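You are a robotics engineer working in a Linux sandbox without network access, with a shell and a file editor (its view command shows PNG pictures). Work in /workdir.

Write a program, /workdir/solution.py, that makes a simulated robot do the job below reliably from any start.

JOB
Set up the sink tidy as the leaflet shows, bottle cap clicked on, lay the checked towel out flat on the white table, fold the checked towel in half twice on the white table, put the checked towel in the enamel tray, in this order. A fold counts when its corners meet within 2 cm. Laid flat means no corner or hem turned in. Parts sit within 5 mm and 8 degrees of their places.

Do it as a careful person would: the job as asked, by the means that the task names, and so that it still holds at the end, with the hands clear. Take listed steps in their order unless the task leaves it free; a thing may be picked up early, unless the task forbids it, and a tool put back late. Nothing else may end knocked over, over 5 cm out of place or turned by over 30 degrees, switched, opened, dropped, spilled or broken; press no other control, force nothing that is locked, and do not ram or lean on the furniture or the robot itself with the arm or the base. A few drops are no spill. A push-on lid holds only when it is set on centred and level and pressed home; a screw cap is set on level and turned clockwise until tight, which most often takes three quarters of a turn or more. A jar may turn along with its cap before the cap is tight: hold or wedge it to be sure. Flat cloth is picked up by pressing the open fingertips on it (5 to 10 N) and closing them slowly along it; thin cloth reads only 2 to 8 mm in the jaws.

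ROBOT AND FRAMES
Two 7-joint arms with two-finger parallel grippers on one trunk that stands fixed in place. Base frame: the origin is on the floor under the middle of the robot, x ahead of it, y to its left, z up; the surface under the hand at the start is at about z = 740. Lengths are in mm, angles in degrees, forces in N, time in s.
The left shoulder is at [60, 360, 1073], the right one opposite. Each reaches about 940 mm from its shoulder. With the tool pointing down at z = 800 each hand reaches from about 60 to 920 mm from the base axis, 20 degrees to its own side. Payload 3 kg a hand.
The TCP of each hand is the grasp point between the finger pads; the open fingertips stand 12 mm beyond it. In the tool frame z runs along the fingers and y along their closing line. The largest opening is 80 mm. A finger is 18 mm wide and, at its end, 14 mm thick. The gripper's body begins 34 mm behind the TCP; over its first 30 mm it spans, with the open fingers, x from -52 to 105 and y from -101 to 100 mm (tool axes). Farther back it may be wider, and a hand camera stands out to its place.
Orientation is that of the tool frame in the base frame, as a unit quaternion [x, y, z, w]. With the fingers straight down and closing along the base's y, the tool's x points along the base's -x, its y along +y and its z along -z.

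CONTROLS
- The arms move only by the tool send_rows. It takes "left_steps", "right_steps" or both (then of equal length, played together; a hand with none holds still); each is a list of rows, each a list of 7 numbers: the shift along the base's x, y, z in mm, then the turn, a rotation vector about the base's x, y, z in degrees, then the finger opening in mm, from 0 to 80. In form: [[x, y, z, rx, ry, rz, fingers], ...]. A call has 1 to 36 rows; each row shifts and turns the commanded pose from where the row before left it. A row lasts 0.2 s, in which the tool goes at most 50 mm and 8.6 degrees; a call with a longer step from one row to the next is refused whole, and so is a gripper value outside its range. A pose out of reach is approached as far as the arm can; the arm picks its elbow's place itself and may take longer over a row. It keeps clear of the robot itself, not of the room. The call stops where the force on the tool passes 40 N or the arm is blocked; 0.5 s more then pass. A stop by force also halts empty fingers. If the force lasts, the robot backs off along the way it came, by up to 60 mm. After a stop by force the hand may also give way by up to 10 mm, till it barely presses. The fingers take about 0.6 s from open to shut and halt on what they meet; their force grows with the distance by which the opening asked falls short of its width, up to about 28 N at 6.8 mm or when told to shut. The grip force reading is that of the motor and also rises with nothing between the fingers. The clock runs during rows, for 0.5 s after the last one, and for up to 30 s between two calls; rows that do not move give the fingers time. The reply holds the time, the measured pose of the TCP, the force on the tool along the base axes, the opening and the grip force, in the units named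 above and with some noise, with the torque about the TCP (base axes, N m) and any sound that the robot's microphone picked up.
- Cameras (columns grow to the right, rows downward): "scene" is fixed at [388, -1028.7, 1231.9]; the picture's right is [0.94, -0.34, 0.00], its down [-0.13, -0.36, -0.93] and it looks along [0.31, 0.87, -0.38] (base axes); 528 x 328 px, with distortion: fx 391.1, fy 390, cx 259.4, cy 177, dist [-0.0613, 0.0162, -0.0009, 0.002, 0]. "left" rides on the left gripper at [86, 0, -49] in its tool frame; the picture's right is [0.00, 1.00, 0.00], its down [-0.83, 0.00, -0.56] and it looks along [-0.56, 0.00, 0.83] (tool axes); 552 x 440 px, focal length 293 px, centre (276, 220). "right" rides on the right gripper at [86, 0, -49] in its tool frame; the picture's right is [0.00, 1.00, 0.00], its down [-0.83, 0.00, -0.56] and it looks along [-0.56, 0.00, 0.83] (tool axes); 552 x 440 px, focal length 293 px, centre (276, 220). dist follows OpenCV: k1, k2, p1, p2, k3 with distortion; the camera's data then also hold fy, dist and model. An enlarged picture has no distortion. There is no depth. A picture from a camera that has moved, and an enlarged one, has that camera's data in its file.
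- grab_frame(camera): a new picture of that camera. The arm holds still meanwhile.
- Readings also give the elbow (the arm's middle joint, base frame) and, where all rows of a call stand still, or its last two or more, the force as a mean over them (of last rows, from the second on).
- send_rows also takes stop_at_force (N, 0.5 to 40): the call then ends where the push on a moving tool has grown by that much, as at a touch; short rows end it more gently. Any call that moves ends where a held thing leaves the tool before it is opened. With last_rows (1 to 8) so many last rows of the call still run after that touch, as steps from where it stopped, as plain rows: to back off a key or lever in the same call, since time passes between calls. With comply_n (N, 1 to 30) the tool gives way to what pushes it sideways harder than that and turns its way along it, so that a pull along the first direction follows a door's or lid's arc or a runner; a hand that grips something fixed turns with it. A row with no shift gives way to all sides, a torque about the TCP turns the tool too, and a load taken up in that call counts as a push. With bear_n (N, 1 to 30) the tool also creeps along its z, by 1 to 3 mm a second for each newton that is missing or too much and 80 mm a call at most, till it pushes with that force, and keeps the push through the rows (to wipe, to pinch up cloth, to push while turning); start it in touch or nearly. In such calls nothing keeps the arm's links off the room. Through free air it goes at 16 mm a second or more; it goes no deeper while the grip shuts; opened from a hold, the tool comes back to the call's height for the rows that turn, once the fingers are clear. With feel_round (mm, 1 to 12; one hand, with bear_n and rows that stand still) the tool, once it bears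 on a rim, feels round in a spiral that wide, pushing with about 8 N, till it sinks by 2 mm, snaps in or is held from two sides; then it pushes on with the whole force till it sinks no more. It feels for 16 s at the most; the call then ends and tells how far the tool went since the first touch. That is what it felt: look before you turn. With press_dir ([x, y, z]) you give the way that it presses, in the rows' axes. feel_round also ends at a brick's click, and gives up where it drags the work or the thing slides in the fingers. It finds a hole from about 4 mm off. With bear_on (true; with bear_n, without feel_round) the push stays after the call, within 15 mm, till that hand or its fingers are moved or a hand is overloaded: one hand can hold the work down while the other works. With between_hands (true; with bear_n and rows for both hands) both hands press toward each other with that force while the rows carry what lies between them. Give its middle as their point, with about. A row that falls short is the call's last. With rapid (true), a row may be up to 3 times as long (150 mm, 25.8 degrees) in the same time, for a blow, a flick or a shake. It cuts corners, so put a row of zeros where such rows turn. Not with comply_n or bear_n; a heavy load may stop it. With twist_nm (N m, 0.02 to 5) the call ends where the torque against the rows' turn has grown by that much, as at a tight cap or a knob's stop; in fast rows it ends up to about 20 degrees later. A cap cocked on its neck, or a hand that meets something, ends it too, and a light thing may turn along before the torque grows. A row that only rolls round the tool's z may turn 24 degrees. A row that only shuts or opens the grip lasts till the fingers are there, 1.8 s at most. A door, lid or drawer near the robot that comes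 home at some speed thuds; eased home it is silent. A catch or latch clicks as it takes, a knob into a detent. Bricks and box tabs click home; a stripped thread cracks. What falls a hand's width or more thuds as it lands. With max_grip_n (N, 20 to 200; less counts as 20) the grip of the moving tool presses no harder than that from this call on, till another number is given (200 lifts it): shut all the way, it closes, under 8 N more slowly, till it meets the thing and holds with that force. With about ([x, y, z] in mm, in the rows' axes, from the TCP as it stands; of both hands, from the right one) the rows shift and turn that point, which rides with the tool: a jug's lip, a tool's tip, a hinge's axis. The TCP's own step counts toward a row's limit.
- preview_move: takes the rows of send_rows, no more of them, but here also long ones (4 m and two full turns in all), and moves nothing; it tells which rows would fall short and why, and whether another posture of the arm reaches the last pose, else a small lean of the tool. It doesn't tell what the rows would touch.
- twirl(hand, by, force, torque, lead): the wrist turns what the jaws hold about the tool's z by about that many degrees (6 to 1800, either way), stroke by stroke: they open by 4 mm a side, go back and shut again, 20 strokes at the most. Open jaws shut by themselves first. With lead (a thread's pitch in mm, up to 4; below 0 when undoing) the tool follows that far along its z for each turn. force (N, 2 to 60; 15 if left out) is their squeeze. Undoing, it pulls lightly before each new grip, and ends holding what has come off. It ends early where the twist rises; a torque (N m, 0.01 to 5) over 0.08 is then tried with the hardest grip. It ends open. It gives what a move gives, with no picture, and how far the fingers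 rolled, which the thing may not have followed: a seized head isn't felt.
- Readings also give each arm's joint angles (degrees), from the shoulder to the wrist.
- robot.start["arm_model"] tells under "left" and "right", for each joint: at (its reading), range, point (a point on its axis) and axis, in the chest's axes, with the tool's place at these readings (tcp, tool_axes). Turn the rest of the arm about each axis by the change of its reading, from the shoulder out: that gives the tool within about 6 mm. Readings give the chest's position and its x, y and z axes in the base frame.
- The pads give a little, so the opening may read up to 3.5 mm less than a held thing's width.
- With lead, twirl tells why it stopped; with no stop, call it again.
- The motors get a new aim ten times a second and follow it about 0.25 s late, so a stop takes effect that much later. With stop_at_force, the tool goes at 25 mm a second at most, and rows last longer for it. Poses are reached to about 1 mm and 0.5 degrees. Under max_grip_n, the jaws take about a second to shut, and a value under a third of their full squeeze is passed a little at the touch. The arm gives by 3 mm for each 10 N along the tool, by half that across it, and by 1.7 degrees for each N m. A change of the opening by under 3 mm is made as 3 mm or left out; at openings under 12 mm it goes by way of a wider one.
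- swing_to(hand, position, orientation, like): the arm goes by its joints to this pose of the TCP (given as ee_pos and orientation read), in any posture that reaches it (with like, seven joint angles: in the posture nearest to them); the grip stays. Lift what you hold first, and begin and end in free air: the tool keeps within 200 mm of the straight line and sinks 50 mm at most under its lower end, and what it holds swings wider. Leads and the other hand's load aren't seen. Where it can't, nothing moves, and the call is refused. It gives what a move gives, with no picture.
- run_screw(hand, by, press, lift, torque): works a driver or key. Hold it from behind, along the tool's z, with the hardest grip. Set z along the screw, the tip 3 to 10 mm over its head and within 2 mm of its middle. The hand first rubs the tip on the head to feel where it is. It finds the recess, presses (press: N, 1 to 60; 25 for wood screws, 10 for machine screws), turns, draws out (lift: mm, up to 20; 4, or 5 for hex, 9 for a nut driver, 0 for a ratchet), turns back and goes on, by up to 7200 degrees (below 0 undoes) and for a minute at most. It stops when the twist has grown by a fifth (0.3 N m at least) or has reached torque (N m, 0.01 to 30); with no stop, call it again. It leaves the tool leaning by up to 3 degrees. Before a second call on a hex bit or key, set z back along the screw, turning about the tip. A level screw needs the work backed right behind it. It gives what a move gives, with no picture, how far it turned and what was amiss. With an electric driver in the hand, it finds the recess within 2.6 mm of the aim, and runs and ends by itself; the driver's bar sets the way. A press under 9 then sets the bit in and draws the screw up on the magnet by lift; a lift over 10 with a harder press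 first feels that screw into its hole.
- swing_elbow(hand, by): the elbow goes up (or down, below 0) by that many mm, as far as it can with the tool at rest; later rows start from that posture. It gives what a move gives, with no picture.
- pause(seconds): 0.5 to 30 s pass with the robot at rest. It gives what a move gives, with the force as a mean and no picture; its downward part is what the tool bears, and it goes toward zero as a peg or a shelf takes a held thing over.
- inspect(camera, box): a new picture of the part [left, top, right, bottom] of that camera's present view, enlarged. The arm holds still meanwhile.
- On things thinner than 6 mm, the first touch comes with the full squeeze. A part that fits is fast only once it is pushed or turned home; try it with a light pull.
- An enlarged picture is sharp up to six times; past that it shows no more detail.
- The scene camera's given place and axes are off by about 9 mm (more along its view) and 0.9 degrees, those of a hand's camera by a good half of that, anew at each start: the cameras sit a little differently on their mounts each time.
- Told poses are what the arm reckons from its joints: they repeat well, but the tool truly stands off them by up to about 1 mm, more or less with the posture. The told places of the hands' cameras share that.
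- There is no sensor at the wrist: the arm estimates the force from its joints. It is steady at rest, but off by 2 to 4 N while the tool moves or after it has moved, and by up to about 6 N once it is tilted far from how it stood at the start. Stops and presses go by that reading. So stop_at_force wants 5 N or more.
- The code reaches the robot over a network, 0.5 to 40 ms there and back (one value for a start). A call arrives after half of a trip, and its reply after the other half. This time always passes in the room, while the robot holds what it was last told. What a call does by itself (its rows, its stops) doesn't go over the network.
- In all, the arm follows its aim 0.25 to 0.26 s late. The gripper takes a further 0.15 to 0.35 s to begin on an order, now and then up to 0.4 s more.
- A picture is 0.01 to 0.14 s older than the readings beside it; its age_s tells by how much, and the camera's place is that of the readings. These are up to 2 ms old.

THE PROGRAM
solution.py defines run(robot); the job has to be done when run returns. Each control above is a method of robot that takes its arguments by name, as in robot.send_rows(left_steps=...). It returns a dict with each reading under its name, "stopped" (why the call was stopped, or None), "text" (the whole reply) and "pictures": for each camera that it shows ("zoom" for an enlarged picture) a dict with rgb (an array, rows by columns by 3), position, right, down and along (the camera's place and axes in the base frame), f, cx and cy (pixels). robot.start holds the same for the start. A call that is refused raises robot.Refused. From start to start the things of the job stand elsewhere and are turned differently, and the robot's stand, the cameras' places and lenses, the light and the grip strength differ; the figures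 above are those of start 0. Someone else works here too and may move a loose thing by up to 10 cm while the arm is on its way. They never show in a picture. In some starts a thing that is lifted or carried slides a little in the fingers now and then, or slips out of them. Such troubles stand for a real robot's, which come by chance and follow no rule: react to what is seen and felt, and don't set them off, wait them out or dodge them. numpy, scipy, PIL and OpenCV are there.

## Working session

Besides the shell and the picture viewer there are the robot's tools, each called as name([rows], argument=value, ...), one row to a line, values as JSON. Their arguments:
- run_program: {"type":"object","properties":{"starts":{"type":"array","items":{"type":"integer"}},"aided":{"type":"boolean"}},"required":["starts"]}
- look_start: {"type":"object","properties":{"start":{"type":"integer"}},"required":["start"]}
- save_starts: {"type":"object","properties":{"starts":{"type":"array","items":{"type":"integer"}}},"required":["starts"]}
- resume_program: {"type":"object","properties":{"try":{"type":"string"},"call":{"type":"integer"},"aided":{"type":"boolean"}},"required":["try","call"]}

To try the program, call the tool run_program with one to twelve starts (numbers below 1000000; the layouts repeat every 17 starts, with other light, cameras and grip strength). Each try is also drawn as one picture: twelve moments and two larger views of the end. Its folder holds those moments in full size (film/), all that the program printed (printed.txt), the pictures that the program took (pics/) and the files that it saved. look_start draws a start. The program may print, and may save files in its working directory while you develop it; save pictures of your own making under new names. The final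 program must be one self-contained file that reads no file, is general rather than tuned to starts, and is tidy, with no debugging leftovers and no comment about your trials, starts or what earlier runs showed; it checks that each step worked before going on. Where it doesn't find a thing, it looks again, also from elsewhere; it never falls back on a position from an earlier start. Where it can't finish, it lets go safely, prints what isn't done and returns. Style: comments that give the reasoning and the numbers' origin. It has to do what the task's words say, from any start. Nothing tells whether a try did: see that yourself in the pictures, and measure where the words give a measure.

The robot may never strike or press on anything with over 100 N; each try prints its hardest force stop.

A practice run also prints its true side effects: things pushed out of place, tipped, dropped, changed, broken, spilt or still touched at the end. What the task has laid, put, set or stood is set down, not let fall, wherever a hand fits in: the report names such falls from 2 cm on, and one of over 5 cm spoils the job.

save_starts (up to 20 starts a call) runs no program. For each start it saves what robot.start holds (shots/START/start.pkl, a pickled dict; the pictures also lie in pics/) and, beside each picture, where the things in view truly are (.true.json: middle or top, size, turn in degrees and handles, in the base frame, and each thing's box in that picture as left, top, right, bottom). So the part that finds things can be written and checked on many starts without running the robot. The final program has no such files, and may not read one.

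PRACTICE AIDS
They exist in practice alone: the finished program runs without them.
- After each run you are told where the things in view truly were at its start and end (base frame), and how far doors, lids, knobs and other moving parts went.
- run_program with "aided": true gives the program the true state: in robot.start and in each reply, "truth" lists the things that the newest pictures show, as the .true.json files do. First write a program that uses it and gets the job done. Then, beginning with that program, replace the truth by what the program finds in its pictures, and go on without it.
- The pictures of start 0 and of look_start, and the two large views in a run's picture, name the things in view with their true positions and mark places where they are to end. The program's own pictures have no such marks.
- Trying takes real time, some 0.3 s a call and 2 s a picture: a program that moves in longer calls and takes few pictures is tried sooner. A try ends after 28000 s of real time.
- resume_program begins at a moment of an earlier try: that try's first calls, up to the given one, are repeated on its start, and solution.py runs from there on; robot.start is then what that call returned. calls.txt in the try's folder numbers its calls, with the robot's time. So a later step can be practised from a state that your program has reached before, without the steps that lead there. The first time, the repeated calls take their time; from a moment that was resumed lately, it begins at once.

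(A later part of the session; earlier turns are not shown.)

```bash
cd /workdir; ls; ls src dev; wc -l src/* dev/*.py; cat dev/mk.sh; cat src/a_head.py src/b_rig.py
```

```text
__pycache__
dev
pics
runs
shots
solution.py
src
start0
tmp
dev:
base.py
clear.py
e1.py
e2.py
e3.py
e4.py
e5.py
e6.py
e7.py
e8.py
e9.py
f1.py
f2.py
f3.py
f4.py
g1.py
h0.py
h1.py
h2.py
h3.py
k0.py
k1.py
k2.py
k3.py
k4.py
last.sh
lay2.py
layouts.py
lib.py
m0.py
m1.py
mk.sh
mont.py
n1.py
n2.py
p1.py
p2.py
pk.py
pm.py
q1.py
r.py
res.sh

src:
a_head.py
b_rig.py
c1_shapes.py
c2_view.py
c4_cloth.py
d_plan.py
z_dbg.py
    44 src/a_head.py
   113 src/b_rig.py
   122 src/c1_shapes.py
   126 src/c2_view.py
    70 src/c4_cloth.py
    44 src/d_plan.py
    27 src/z_dbg.py
   115 dev/base.py
    18 dev/clear.py
    18 dev/e1.py
    25 dev/e2.py
    47 dev/e3.py
    46 dev/e4.py
    13 dev/e5.py
    11 dev/e6.py
    49 dev/e7.py
    55 dev/e8.py
    22 dev/e9.py
    46 dev/f1.py
    91 dev/f2.py
    89 dev/f3.py
    12 dev/f4.py
   212 dev/g1.py
    93 dev/h0.py
   142 dev/h1.py
   180 dev/h2.py
   194 dev/h3.py
    74 dev/k0.py
    90 dev/k1.py
    56 dev/k2.py
   113 dev/k3.py
   144 dev/k4.py
    31 dev/lay2.py
    44 dev/layouts.py
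    43 dev/lib.py
   132 dev/m0.py
    67 dev/m1.py
    17 dev/mont.py
    27 dev/n1.py
    18 dev/n2.py
    28 dev/p1.py
    20 dev/p2.py
    11 dev/pk.py
    13 dev/pm.py
    23 dev/q1.py
     3 dev/r.py
  2978 total
#!/bin/bash
cd /workdir; F=""; for a in "$@"; do F="$F dev/$a.py"; done; cat src/a_head.py src/b_rig.py src/c*.py src/d_plan.py src/z_dbg.py $F > solution.py; python3 -m py_compile solution.py; date
import cv2
import numpy as np
from scipy import ndimage
from scipy.optimize import least_squares
from scipy.spatial.transform import Rotation

TABLE = 740.0
HANDS = ('left', 'right')
SHOULDER = {'left': np.array([60.0, 360.0]), 'right': np.array([60.0, -360.0])}
SHOULDER_HEIGHT = 1073.0
FINGERS_DOWN = Rotation.from_quat([0, 1, 0, 0])
CAMERA_AT = np.array([86.0, 0.0, -49.0])
CAMERA_AXES = np.array([[0, 1, 0], [-0.8255, 0, -0.5644], [-0.5644, 0, 0.8255]]).T  # right, down, along


class GiveUp(Exception):
    """A step could not be done."""


def heading(degrees):
    return np.array([np.cos(np.radians(degrees)), np.sin(np.radians(degrees))])


def bearing(vector):
    return np.degrees(np.arctan2(vector[1], vector[0]))


def wrap(angle, middle=0.0, period=360.0):
    """The angle, changed by whole periods to lie nearest to middle."""
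    return (angle - middle + period / 2) % period - period / 2 + middle


def unit(vector):
    return vector / np.linalg.norm(vector)


def pose(xy, z, yaw, pitch=0.0, roll=0.0):
    return np.array([xy[0], xy[1], z, yaw, pitch, roll], float)


def attitude(at):
    return Rotation.from_euler('ZYX', at[3:], degrees=True) * FINGERS_DOWN


class Rig:
    """The robot, with the newest readings and the pose each hand was last told."""

    def __init__(self, robot):
        self.robot = robot
        self.state = dict(robot.start)
        self.aim = {hand: self.measured(hand) for hand in HANDS}
        self.grip = {hand: min(80.0, self.width(hand)) for hand in HANDS}

    def call(self, name, **arguments):
        reply = getattr(self.robot, name)(**arguments)
        self.state.update(reply)
        return reply

    def measured(self, hand):
        at = np.array(self.state[hand + '_ee_pos'], float)
        turn = Rotation.from_quat(self.state[hand + '_orientation']) * FINGERS_DOWN.inv()
        yaw, pitch, roll = turn.as_euler('ZYX', degrees=True)
        return pose(at, at[2], wrap(yaw, middle_yaw(hand, at)), pitch, roll)

    def force(self, hand):
        return np.array(self.state[hand + '_wrist_force'], float)

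    def width(self, hand):
        return self.state[hand + '_grip_width']

    def rows(self, legs):
        """Rows along straight legs; a leg is a dict of goals by hand, with its step in mm a row."""
        hands = [hand for hand in HANDS if any(hand in leg for leg in legs)]
        at = {hand: self.aim[hand] for hand in hands}
        rows = {hand: [] for hand in hands}
        for leg in legs:
            way = {hand: leg.get(hand, at[hand]) - at[hand] for hand in hands}
            count = max(max(np.linalg.norm(w[:3]) / leg.get('step', 45), np.abs(w[3:]).sum() / 8.2, 1)
                        for w in way.values())
            count = int(np.ceil(count))
            for hand in hands:
                for _ in range(count):
                    goal = at[hand] + way[hand] / count
                    turn = (attitude(goal) * attitude(at[hand]).inv()).as_rotvec(degrees=True)
                    rows[hand].append([float(v) for v in (*(goal - at[hand])[:3], *turn, self.grip[hand])])
                    at[hand] = goal
        for hand in hands:  # the arm follows late, and is to be at rest when the call returns
            rows[hand].append([0.0] * 6 + [self.grip[hand]])
        return rows, at

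    def move(self, *legs, **options):
        """Runs the legs; returns why the motion was stopped, or None."""
        rows, goals = self.rows(legs)
        stopped = None
        for first in range(0, len(next(iter(rows.values()))), 36):
            steps = {hand + '_steps': rows[hand][first:first + 36] for hand in rows}
            reply = self.call('send_rows', **steps, **options)
            stopped = reply['stopped']
            if 'short' in reply['text']: log('   SHORT', np.round(goals[hand_ := list(goals)[-1]]).tolist(), [l[:10] + l[62:150] for l in reply['text'].split('\n') if 'short' in l])
            if stopped:
                if 'as was asked' not in stopped: log('   STOP', stopped[:90], np.round([self.measured(h) for h in goals]).tolist())
                break
        for hand, goal in goals.items():
            reached = np.linalg.norm(self.measured(hand)[:3] - goal[:3]) < 6
            self.aim[hand] = goal if reached and not stopped else self.measured(hand)
        return stopped

    def go(self, hand, goal, step=45, **options):
        return self.move({hand: goal, 'step': step}, **options)

    def shift(self, hands, by, step=45, **options):
        leg = {hand: self.aim[hand] + np.r_[by, 0, 0, 0] for hand in hands}
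        return self.move({**leg, 'step': step}, **options)

    def unwind(self, hand):
        """Long runs of rows let the elbow drift sideways, toward the joints' stops; this sets it upright."""
        at = self.aim[hand]
        joints, upright = np.array(self.state[hand + '_joint angles']), upright_joints(hand, at)
        if np.abs(joints - upright)[[0, 2]].max() > 22:
            try:
                self.call('swing_to', hand=hand, position=at[:3].tolist(), orientation=attitude(at).as_quat().tolist(),
                          like=upright.tolist())
            except self.robot.Refused as e:
                log('   unwind refused', hand, str(e)[:200])

    def jaws(self, hands, openings, **options):
        """One row for each opening, with the hands at rest."""
        steps = {hand + '_steps': [[0.0] * 6 + [float(w)] for w in openings] for hand in hands}
        self.grip.update({hand: float(openings[-1]) for hand in hands})
        return self.call('send_rows', **steps, **options)['stopped']


def middle_yaw(hand, xy):
    """The yaw at the middle of the last joint's range (-209 to 119 degrees)."""
    return bearing(xy[:2] - SHOULDER[hand]) + (45 if hand == 'right' else -45)


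def wrist_of(hand, at):
    """The wrist from the shoulder. By the arm model it lies 210 mm behind the TCP and 88 mm to the near side."""
    axis = attitude(at).apply([0, 0, 1])
    arm = at[:3] - 210 * axis - np.r_[SHOULDER[hand], SHOULDER_HEIGHT]
    return arm - 88 * unit(arm - (arm @ axis) * axis)


def upright_joints(hand, at):
    """Roughly the joint angles for a pose with the elbow on top; the links are 327 and 393 mm long."""
    wrist = wrist_of(hand, at)
    span = np.clip(np.linalg.norm(wrist), 220, 715)
    shoulder = (np.degrees(np.arccos(wrist[2] / np.linalg.norm(wrist)))
                - np.degrees(np.arccos((327 ** 2 + span ** 2 - 393 ** 2) / (2 * 327 * span))) - 14.6)
    elbow = 26.8 + np.degrees(np.arccos((span ** 2 - 327 ** 2 - 393 ** 2) / (2 * 327 * 393)))
    lean = at[4] * np.cos(np.radians(at[3] - bearing(wrist)))
    mirror = 1 if hand == 'right' else -1
    return np.array([mirror * bearing(wrist), shoulder, 0, elbow, 0, 180 - shoulder - elbow + lean,
                     mirror * (bearing(wrist) - at[3])])
```

```bash
cd /workdir; cat src/c1_shapes.py src/c2_view.py src/d_plan.py src/z_dbg.py
```

```text
# A thing's place is (x, y, z of its foot, yaw, pitch, roll). Round things are given by their outline
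# (radius, height) from the foot up, the others by length, width and height.
PROFILES = {
    'cup': [(26.8, 0), (26.8, 66)],
    'brush': [(19.5, 0), (20, 16), (21, 34), (18, 37), (9, 46), (9, 72), (14.7, 84), (14.5, 95), (11, 100), (4, 101)],
    'bottle': [(26.3, 0), (26.5, 83.5), (10.7, 100), (10.7, 114)],
    'cap': [(14.4, 0), (14.6, 13), (13, 17), (4.5, 19), (4.5, 27)]}
BLOCKS = {'tidy': (156, 110, 32), 'sponge': (84, 22.4, 57.4), 'tray': (232, 316, 26)}
HOLES, HOLE_RADIUS = ((-39, -16), (39, -16)), 28.0
CUP_BORE = 25.7
SLOT, SLOT_SIZE = (0, 36), (88, 25.5)
LEAFLET_LEAN = 0.5  # mm back for each mm up


def axes_of(place):
    return Rotation.from_euler('ZYX', place[3:], degrees=True).as_matrix()


def to_base(place, points):
    return points @ axes_of(place).T + place[:3]


def to_own(place, points):
    return (points - place[:3]) @ axes_of(place)


def grid(xs, ys, zs):
    return np.array(np.meshgrid(xs, ys, zs)).reshape(3, -1).T


def circle(count):
    return heading(np.arange(count) * 360 / count).T


def distance_to(name, place, points):
    """Signed distances of points from a thing."""
    x, y, up = np.moveaxis(to_own(place, points), -1, 0)
    if name in PROFILES:
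        outline = np.array(PROFILES[name], float)
        chain = np.vstack([[0, 0], outline, [0, outline[-1, 1]]])
        out = np.hypot(x, y)
        gaps = []
        for (r, h), (dr, dh) in zip(chain, np.diff(chain, axis=0)):
            share = np.clip(((out - r) * dr + (up - h) * dh) / (dr * dr + dh * dh), 0, 1)
            gaps.append(np.hypot(out - r - share * dr, up - h - share * dh))
        inside = out < np.interp(up, outline[:, 1], outline[:, 0], left=0, right=0)
        return np.min(gaps, axis=0) * np.where(inside, -1, 1)
    if name == 'leaflet':  # its place is the middle of its lower edge; an A3 sheet
        beyond = np.array([np.abs(x) - 210, (LEAFLET_LEAN * up - y) * 0.9, up - 265])
    else:
        length, width, top = BLOCKS[name]
        beyond = np.array([np.abs(x) - length / 2, np.abs(y) - width / 2, np.abs(up - top / 2) - top / 2])
    return np.linalg.norm(np.maximum(beyond, 0), axis=0) + np.minimum(beyond.max(axis=0), 0)


def line_edge(start, end, margin):
    """Rows of (point, direction) along a straight edge, its ends left out."""
    start, end = np.array(start, float), np.array(end, float)
    length = np.linalg.norm(end - start)
    way = (end - start) / length
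    return [np.r_[start + s * way, way] for s in np.arange(margin, length - margin + 0.1, max(3, length / 40))]


def ring_edge(middle, radius, height, directions):
    return [np.r_[middle + radius * d, height, -d[1], d[0], 0] for d in directions]


def frame_edges(middle, size, height):
    corners = [np.r_[np.add(middle, np.multiply(size, sign) / 2), height]
               for sign in ((-1, -1), (1, -1), (1, 1), (-1, 1))]
    return [row for k in range(4) for row in line_edge(corners[k - 1], corners[k], 4)]


def block_outline(size, eye, margin):
    """The edges of a box between a face that the eye sees and one that it does not."""
    middle, half = np.array([0, 0, size[2] / 2]), np.array(size) / 2
    rows = []
    for along, a, b in ((0, 1, 2), (1, 2, 0), (2, 0, 1)):
        for sign_a, sign_b in ((-1, -1), (-1, 1), (1, -1), (1, 1)):
            if (sign_a * (eye - middle)[a] > half[a]) != (sign_b * (eye - middle)[b] > half[b]):
                ends = np.tile(half, (2, 1))
                ends[:, [a, b]] *= sign_a, sign_b
                ends[0, along] *= -1
                rows += line_edge(*(ends + middle), margin)
    return rows


def round_outline(profile, eye):
    """Where the lines of sight graze a turned thing: on its flanks, and on the rings where flanks meet."""
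    outline = np.array(profile, float)
    steps = np.diff(outline, axis=0)
    normals = np.vstack([[0, -1], [unit(np.array([dh, -dr])) for dr, dh in steps], [0, 1]])
    rows = []
    for start, step, (out, up) in zip(outline, steps, normals[1:]):
        count = int(np.ceil(np.linalg.norm(step) / 4))
        for radius, height in start + np.outer((np.arange(count) + 0.5) / count, step):
            cosine = (radius - up * (eye[2] - height) / out) / max(np.hypot(*eye[:2]), 1e-6)
            for side in (-1, 1) if abs(cosine) < 1 else ():
                d = heading(bearing(eye) + side * np.degrees(np.arccos(cosine)))
                rows.append(np.r_[radius * d, height, unit(np.r_[step[0] * d, step[1]])])
    for k, (radius, height) in enumerate(outline):
        around = circle(int(radius * 2.2))
        seen = [out * (around @ eye[:2] - radius) + up * (eye[2] - height) > 0 for out, up in normals[k:k + 2]]
        if normals[k + 1, 1] > normals[k, 1]:
            rows += ring_edge(np.zeros(2), radius, height, around[seen[0] != seen[1]])
    return rows


def edges_of(name, eye):
    """Rows of (point, direction), in the thing's frame, of the edges that show from the eye."""
    if name == 'tidy':
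        length, width, top = BLOCKS[name]
        rows = frame_edges((0, 0), (length, width), top) + frame_edges(SLOT, SLOT_SIZE, top)
        rows += [row for hole in HOLES for row in ring_edge(np.array(hole), HOLE_RADIUS, top, circle(48))]
    elif name in BLOCKS:
        rows = block_outline(BLOCKS[name], eye, 25 if name == 'tray' else 5)
    else:
        rows = round_outline(PROFILES[name], eye)
    if name == 'cup':  # the rim's inner edge shows far better than its outer one
        top = PROFILES[name][-1][1]
        rows = [row for row in rows if row[2] < top] + ring_edge(np.zeros(2), CUP_BORE, top, circle(60))
    return np.array(rows)
class View:
    """A picture of a hand's camera."""

    def __init__(self, picture, opening, mount):
        self.rgb = picture['rgb'].astype(np.float32)
        self.focal, self.centre = picture['f'], np.array([picture['cx'], picture['cy']]) - 0.5
        self.told_eye = np.array(picture['position'], float)
        self.told_axes = np.array([picture['right'], picture['down'], picture['along']], float).T
        self.tone = np.log(cv2.GaussianBlur(self.rgb, (0, 0), 0.7) + 40)
        self.colours = {}
        self.correct(mount)
        self.free = self.outside_fingers(opening)

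    def correct(self, mount):
        """The mount is the camera's true shift (mm) and turn (degrees) from its told place, in its own axes."""
        self.eye = self.told_eye + self.told_axes @ mount[:3]
        self.axes = self.told_axes @ Rotation.from_rotvec(mount[3:], degrees=True).as_matrix()

    def project(self, points):
        seen = (points - self.eye) @ self.axes
        return seen[..., :2] / np.maximum(seen[..., 2:], 1) * self.focal + self.centre

    def rays(self, pixels):
        return np.c_[(pixels - self.centre) / self.focal, np.ones(len(pixels))] @ self.axes.T

    def outside_fingers(self, opening):
        free = np.ones(self.rgb.shape[:2], np.float32)
        free[:3] = free[-3:] = free[:, :3] = free[:, -3:] = 0
        for side in (-1, 1):
            finger = np.vstack([grid([-11, 11], side * (opening / 2 + np.array([-1.5, 17])), [13, -12]),
                                grid([-14, 14], side * (opening / 2 + np.array([6, 42])), [-36])])
            hull = self.project(((finger - CAMERA_AT) @ CAMERA_AXES) @ self.told_axes.T + self.told_eye)
            cv2.fillConvexPoly(free, cv2.convexHull(hull.astype(np.int32)), 0)
        return free

    def shows(self, points, things):
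        """Which points are in the picture, and hidden neither by the fingers nor by the things."""
        shown = sample(self.free, self.project(points)[None])[0] > 0.99
        toward = self.eye - points
        toward /= np.linalg.norm(toward, axis=1, keepdims=True)
        sight = points[:, None] + toward[:, None] * np.arange(7, 150, 5)[:, None]
        for name, (place, margin) in things.items():
            shown &= distance_to(name, place, sight).min(axis=1) > margin
        return shown

    def colour(self, name):
        """How much each pixel has the named colour (0 to 1), with the table taken as white."""
        if name not in self.colours:
            smooth = cv2.GaussianBlur(self.rgb, (0, 0), 0.6)
            bright = smooth.sum(axis=2)
            white = np.median(smooth[bright >= np.percentile(bright, 70)], axis=0)
            red, green, blue = np.moveaxis(smooth / white, -1, 0)
            total = red + green + blue + 0.08
            excess = {'red': np.minimum(red - green - 0.13 * total, red - green - 2 * (green - blue)) / total * 8,
                      'blue': ((blue - red) / total - 0.04) * 20}[name]
            self.colours[name] = np.clip(excess + 0.5, 0, 1).astype(np.float32)
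        return self.colours[name]

    def contrast(self, pixels, normals):
        """How sharply the colour changes across the normals, at the pixels."""
        return np.linalg.norm(sample(self.tone, pixels + 0.6 * normals) - sample(self.tone, pixels - 0.6 * normals),
                              axis=-1)


def sample(image, pixels):
    pixels = pixels.astype(np.float32)
    return cv2.remap(image, pixels[..., 0], pixels[..., 1], cv2.INTER_LINEAR)


def match_edges(view, name, place, others, span):
    """Pairs the thing's edge points with the picture's edges. A wide span looks for one shift of the whole
    outline, a narrow one searches across each edge. Gives rows of (own point, pixel, normal, contrast)."""
    edges = edges_of(name, to_own(place, view.eye))
    points = to_base(place, edges[:, :3])
    shown = view.shows(points, {**{other: (at, 2.0) for other, at in others.items()}, name: (place, -0.8)})
    if shown.sum() < 8:
        return np.empty((0, 8))
    edges, points = edges[shown], points[shown]
    pixels = view.project(points)
    along = view.project(points + edges[:, 3:] @ axes_of(place).T) - pixels
    along /= np.linalg.norm(along, axis=1, keepdims=True) + 1e-9
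    normals = along[:, ::-1] * [1, -1]
    if span > 6:
        shifts = grid(*[np.arange(-span, span + 1)] * 2, [0])[:, :2]
        score = np.sqrt(view.contrast(pixels[:, None] + shifts, normals[:, None])).mean(axis=0)
        return np.c_[edges[:, :3], pixels + shifts[score.argmax()], normals, np.ones(len(pixels))]
    offsets = np.arange(-span - 0.5, span + 0.6, 0.5)
    across = pixels[:, None] + offsets[:, None] * normals[:, None]
    contrast = sum(view.contrast(across + k * along[:, None], normals[:, None]) for k in (-1.2, 0, 1.2)) / 3
    before, at, after = contrast[:, :-2], contrast[:, 1:-1], contrast[:, 2:]
    peaks = np.where((at > before) & (at >= after), at * np.exp(-(offsets[1:-1] / span) ** 2), 0)
    best = np.arange(len(peaks)), peaks.argmax(axis=1)
    fine = 0.25 * (before - after)[best] / np.minimum((before - 2 * at + after)[best], -1e-6)
    found = pixels + (offsets[1:-1][best[1]] + np.clip(fine, -0.3, 0.3))[:, None] * normals
    return np.c_[edges[:, :3], found, normals, np.where(peaks[best] > 0, at[best], 0)]


def fit(name, place, views, others, free, spans=(9, 4, 2.5, 2), mount=None):
    """Fits the free components of a thing's place to the edges in the views, and the camera's mount if one
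    is given (it is changed in place). Gives the place and the share of the outline that was met."""
    place, free = place.copy(), list(free)
    for span in spans:
        matches = [match_edges(view, name, place, others, span) for view in views]
        weights = np.minimum(np.concatenate(matches)[:, 7] / 0.25, 1)
        if len(weights) < 15:
            return place, 0.0
        first = place[free]

        def misses(values):
            place[free] = values[:len(free)]
            if mount is not None:
                mount[:] = values[len(free):]
                for view in views:
                    view.correct(mount)
            return np.concatenate([((view.project(to_base(place, m[:, :3])) - m[:, 3:5]) * m[:, 5:7]).sum(axis=1)
                                   for view, m in zip(views, matches)])

        def cost(values):
            miss = misses(values)
            # The small terms hold what the pictures leave open; mounts are off by about 3 mm and 0.3 degrees.
            return np.r_[weights * miss / (1 + (miss / (0.25 * span)) ** 2) ** 0.25,
                         (values[:len(free)] - first) * 0.02,
                         values[len(free):] / np.repeat([3, 0.3], 3) if mount is not None else []]

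        miss = misses(least_squares(cost, np.r_[first, mount if mount is not None else []], max_nfev=15).x)
    return place, float(np.mean((np.abs(miss) < 1.3) & (weights > 0.25)))
def hand_points(opening):
    """Points on the lower side of the fingers, the body, the camera and the wrist, in the tool frame."""
    half = opening / 2
    return np.vstack([
        grid([-9, 0, 9], [-half - 14, -half, half, half + 14], [12]),
        grid([-10, 10], [-half - 26, half + 26], [-14]),
        grid(np.linspace(-42, 36, 7), np.linspace(-101, 101, 17), [-34]),
        grid([-52, 36], np.linspace(-104, 104, 9), [-64, -110]),
        grid(np.linspace(48, 105, 6), [-20, 0, 20], [-34, -64]),
        *[np.c_[62 * circle(12), np.full(12, z)] for z in (-150, -200, -250)]])


def clearance(poses, points, things):
    """The least distance of tool-frame points from the things, for each of the poses."""
    poses = np.atleast_2d(poses)
    turned = (Rotation.from_euler('ZYX', poses[:, 3:], degrees=True) * FINGERS_DOWN).as_matrix()
    placed = np.einsum('nij,pj->npi', turned, points) + poses[:, None, :3]
    return np.min([placed[..., 2].min(axis=1) * 0 + 999] + [distance_to(name, place, placed).min(axis=1) for name, place in things.items()], axis=0)


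def in_reach(hand, at):
    """The elbow must be neither stretched nor folded up, and the last joint off its stops."""
    return 250 < np.linalg.norm(wrist_of(hand, at)) < 704 and abs(at[3] - middle_yaw(hand, at)) < 160


def leaned(hand, at):
    """The pose, with the fingers tipped toward or away from the shoulder as far as reaching it takes."""
    turn = heading(bearing(at[:2] - SHOULDER[hand]) - at[3])
    for lean in sorted(range(-40, 41, 4), key=abs):
        tipped = at + np.r_[0, 0, 0, 0, -lean * turn[0], lean * turn[1]]
        if in_reach(hand, tipped):
            return tipped
    return at


def viewpoint(hand, target, distance, yaw, pitches, things):
    """A pose whose camera has the target in the middle of the part of its picture that is above the fingers."""
    sight = CAMERA_AT + distance * CAMERA_AXES @ unit(np.array([0, -0.22, 1]))
    for pitch in pitches:
        at = pose((0, 0), 0, yaw, pitch)
        at[:3] = target - attitude(at).apply(sight)
        if in_reach(hand, at) and clearance(at, hand_points(80), things)[0] > 18:
            return at
    return None
import pickle
def log(*a):
    with open('log.txt', 'a') as f: print(*a, file=f)
class Dbg:
    n = 0
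def snap(rig, cam, name=''):
    rep = rig.call('grab_frame', camera=cam)
    Dbg.n += 1
    if name: pickle.dump({'pic': rep['pictures'][cam], 'truth': rep.get('truth'), 'state': {k: v for k, v in rig.state.items() if k not in ('pictures', 'arm_model')}}, open(f'{Dbg.n:03d}_{name}.pkl', 'wb'))
    return rep['pictures'][cam]
TRUTH = {}
def truth(rig):
    TRUTH.update({t['name']: t for t in rig.state.get('truth') or []})
    return TRUTH
def tw(rig, tag=''):
    t = truth(rig)['checked towel']
    log(f"  [{rig.state['time_s']:.0f}] towel {tag}", np.array(t['own_corners']).astype(int).tolist(), t['top_z'], t['lies_open'])
    return np.array(t['own_corners'])
def say(rig, tag, hands=HANDS):
    log(f"[{rig.state['time_s']:.0f}] {tag}:", '; '.join(f"{h[0]} p={rig.measured(h)[:3].round(1).tolist()} F={rig.force(h).tolist()} w={rig.width(h)}" for h in hands))
def rect(c, s, yaw):
    u, v = heading(yaw), heading(yaw + 90)
    return np.array([np.array(c[:2]) + i * s[0] / 2 * u + j * s[1] / 2 * v for i, j in ((-1, -1), (1, -1), (1, 1), (-1, 1))])
def near_far(c):
    c = c[:, :2]; o = np.argsort(c[:, 0]); n = c[o[:2]]; f = c[o[2:]]
    n = n[np.argsort(n[:, 1])]; f = f[np.argsort(f[:, 1])]
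    return n[0], f[0], f[1], n[1]
```

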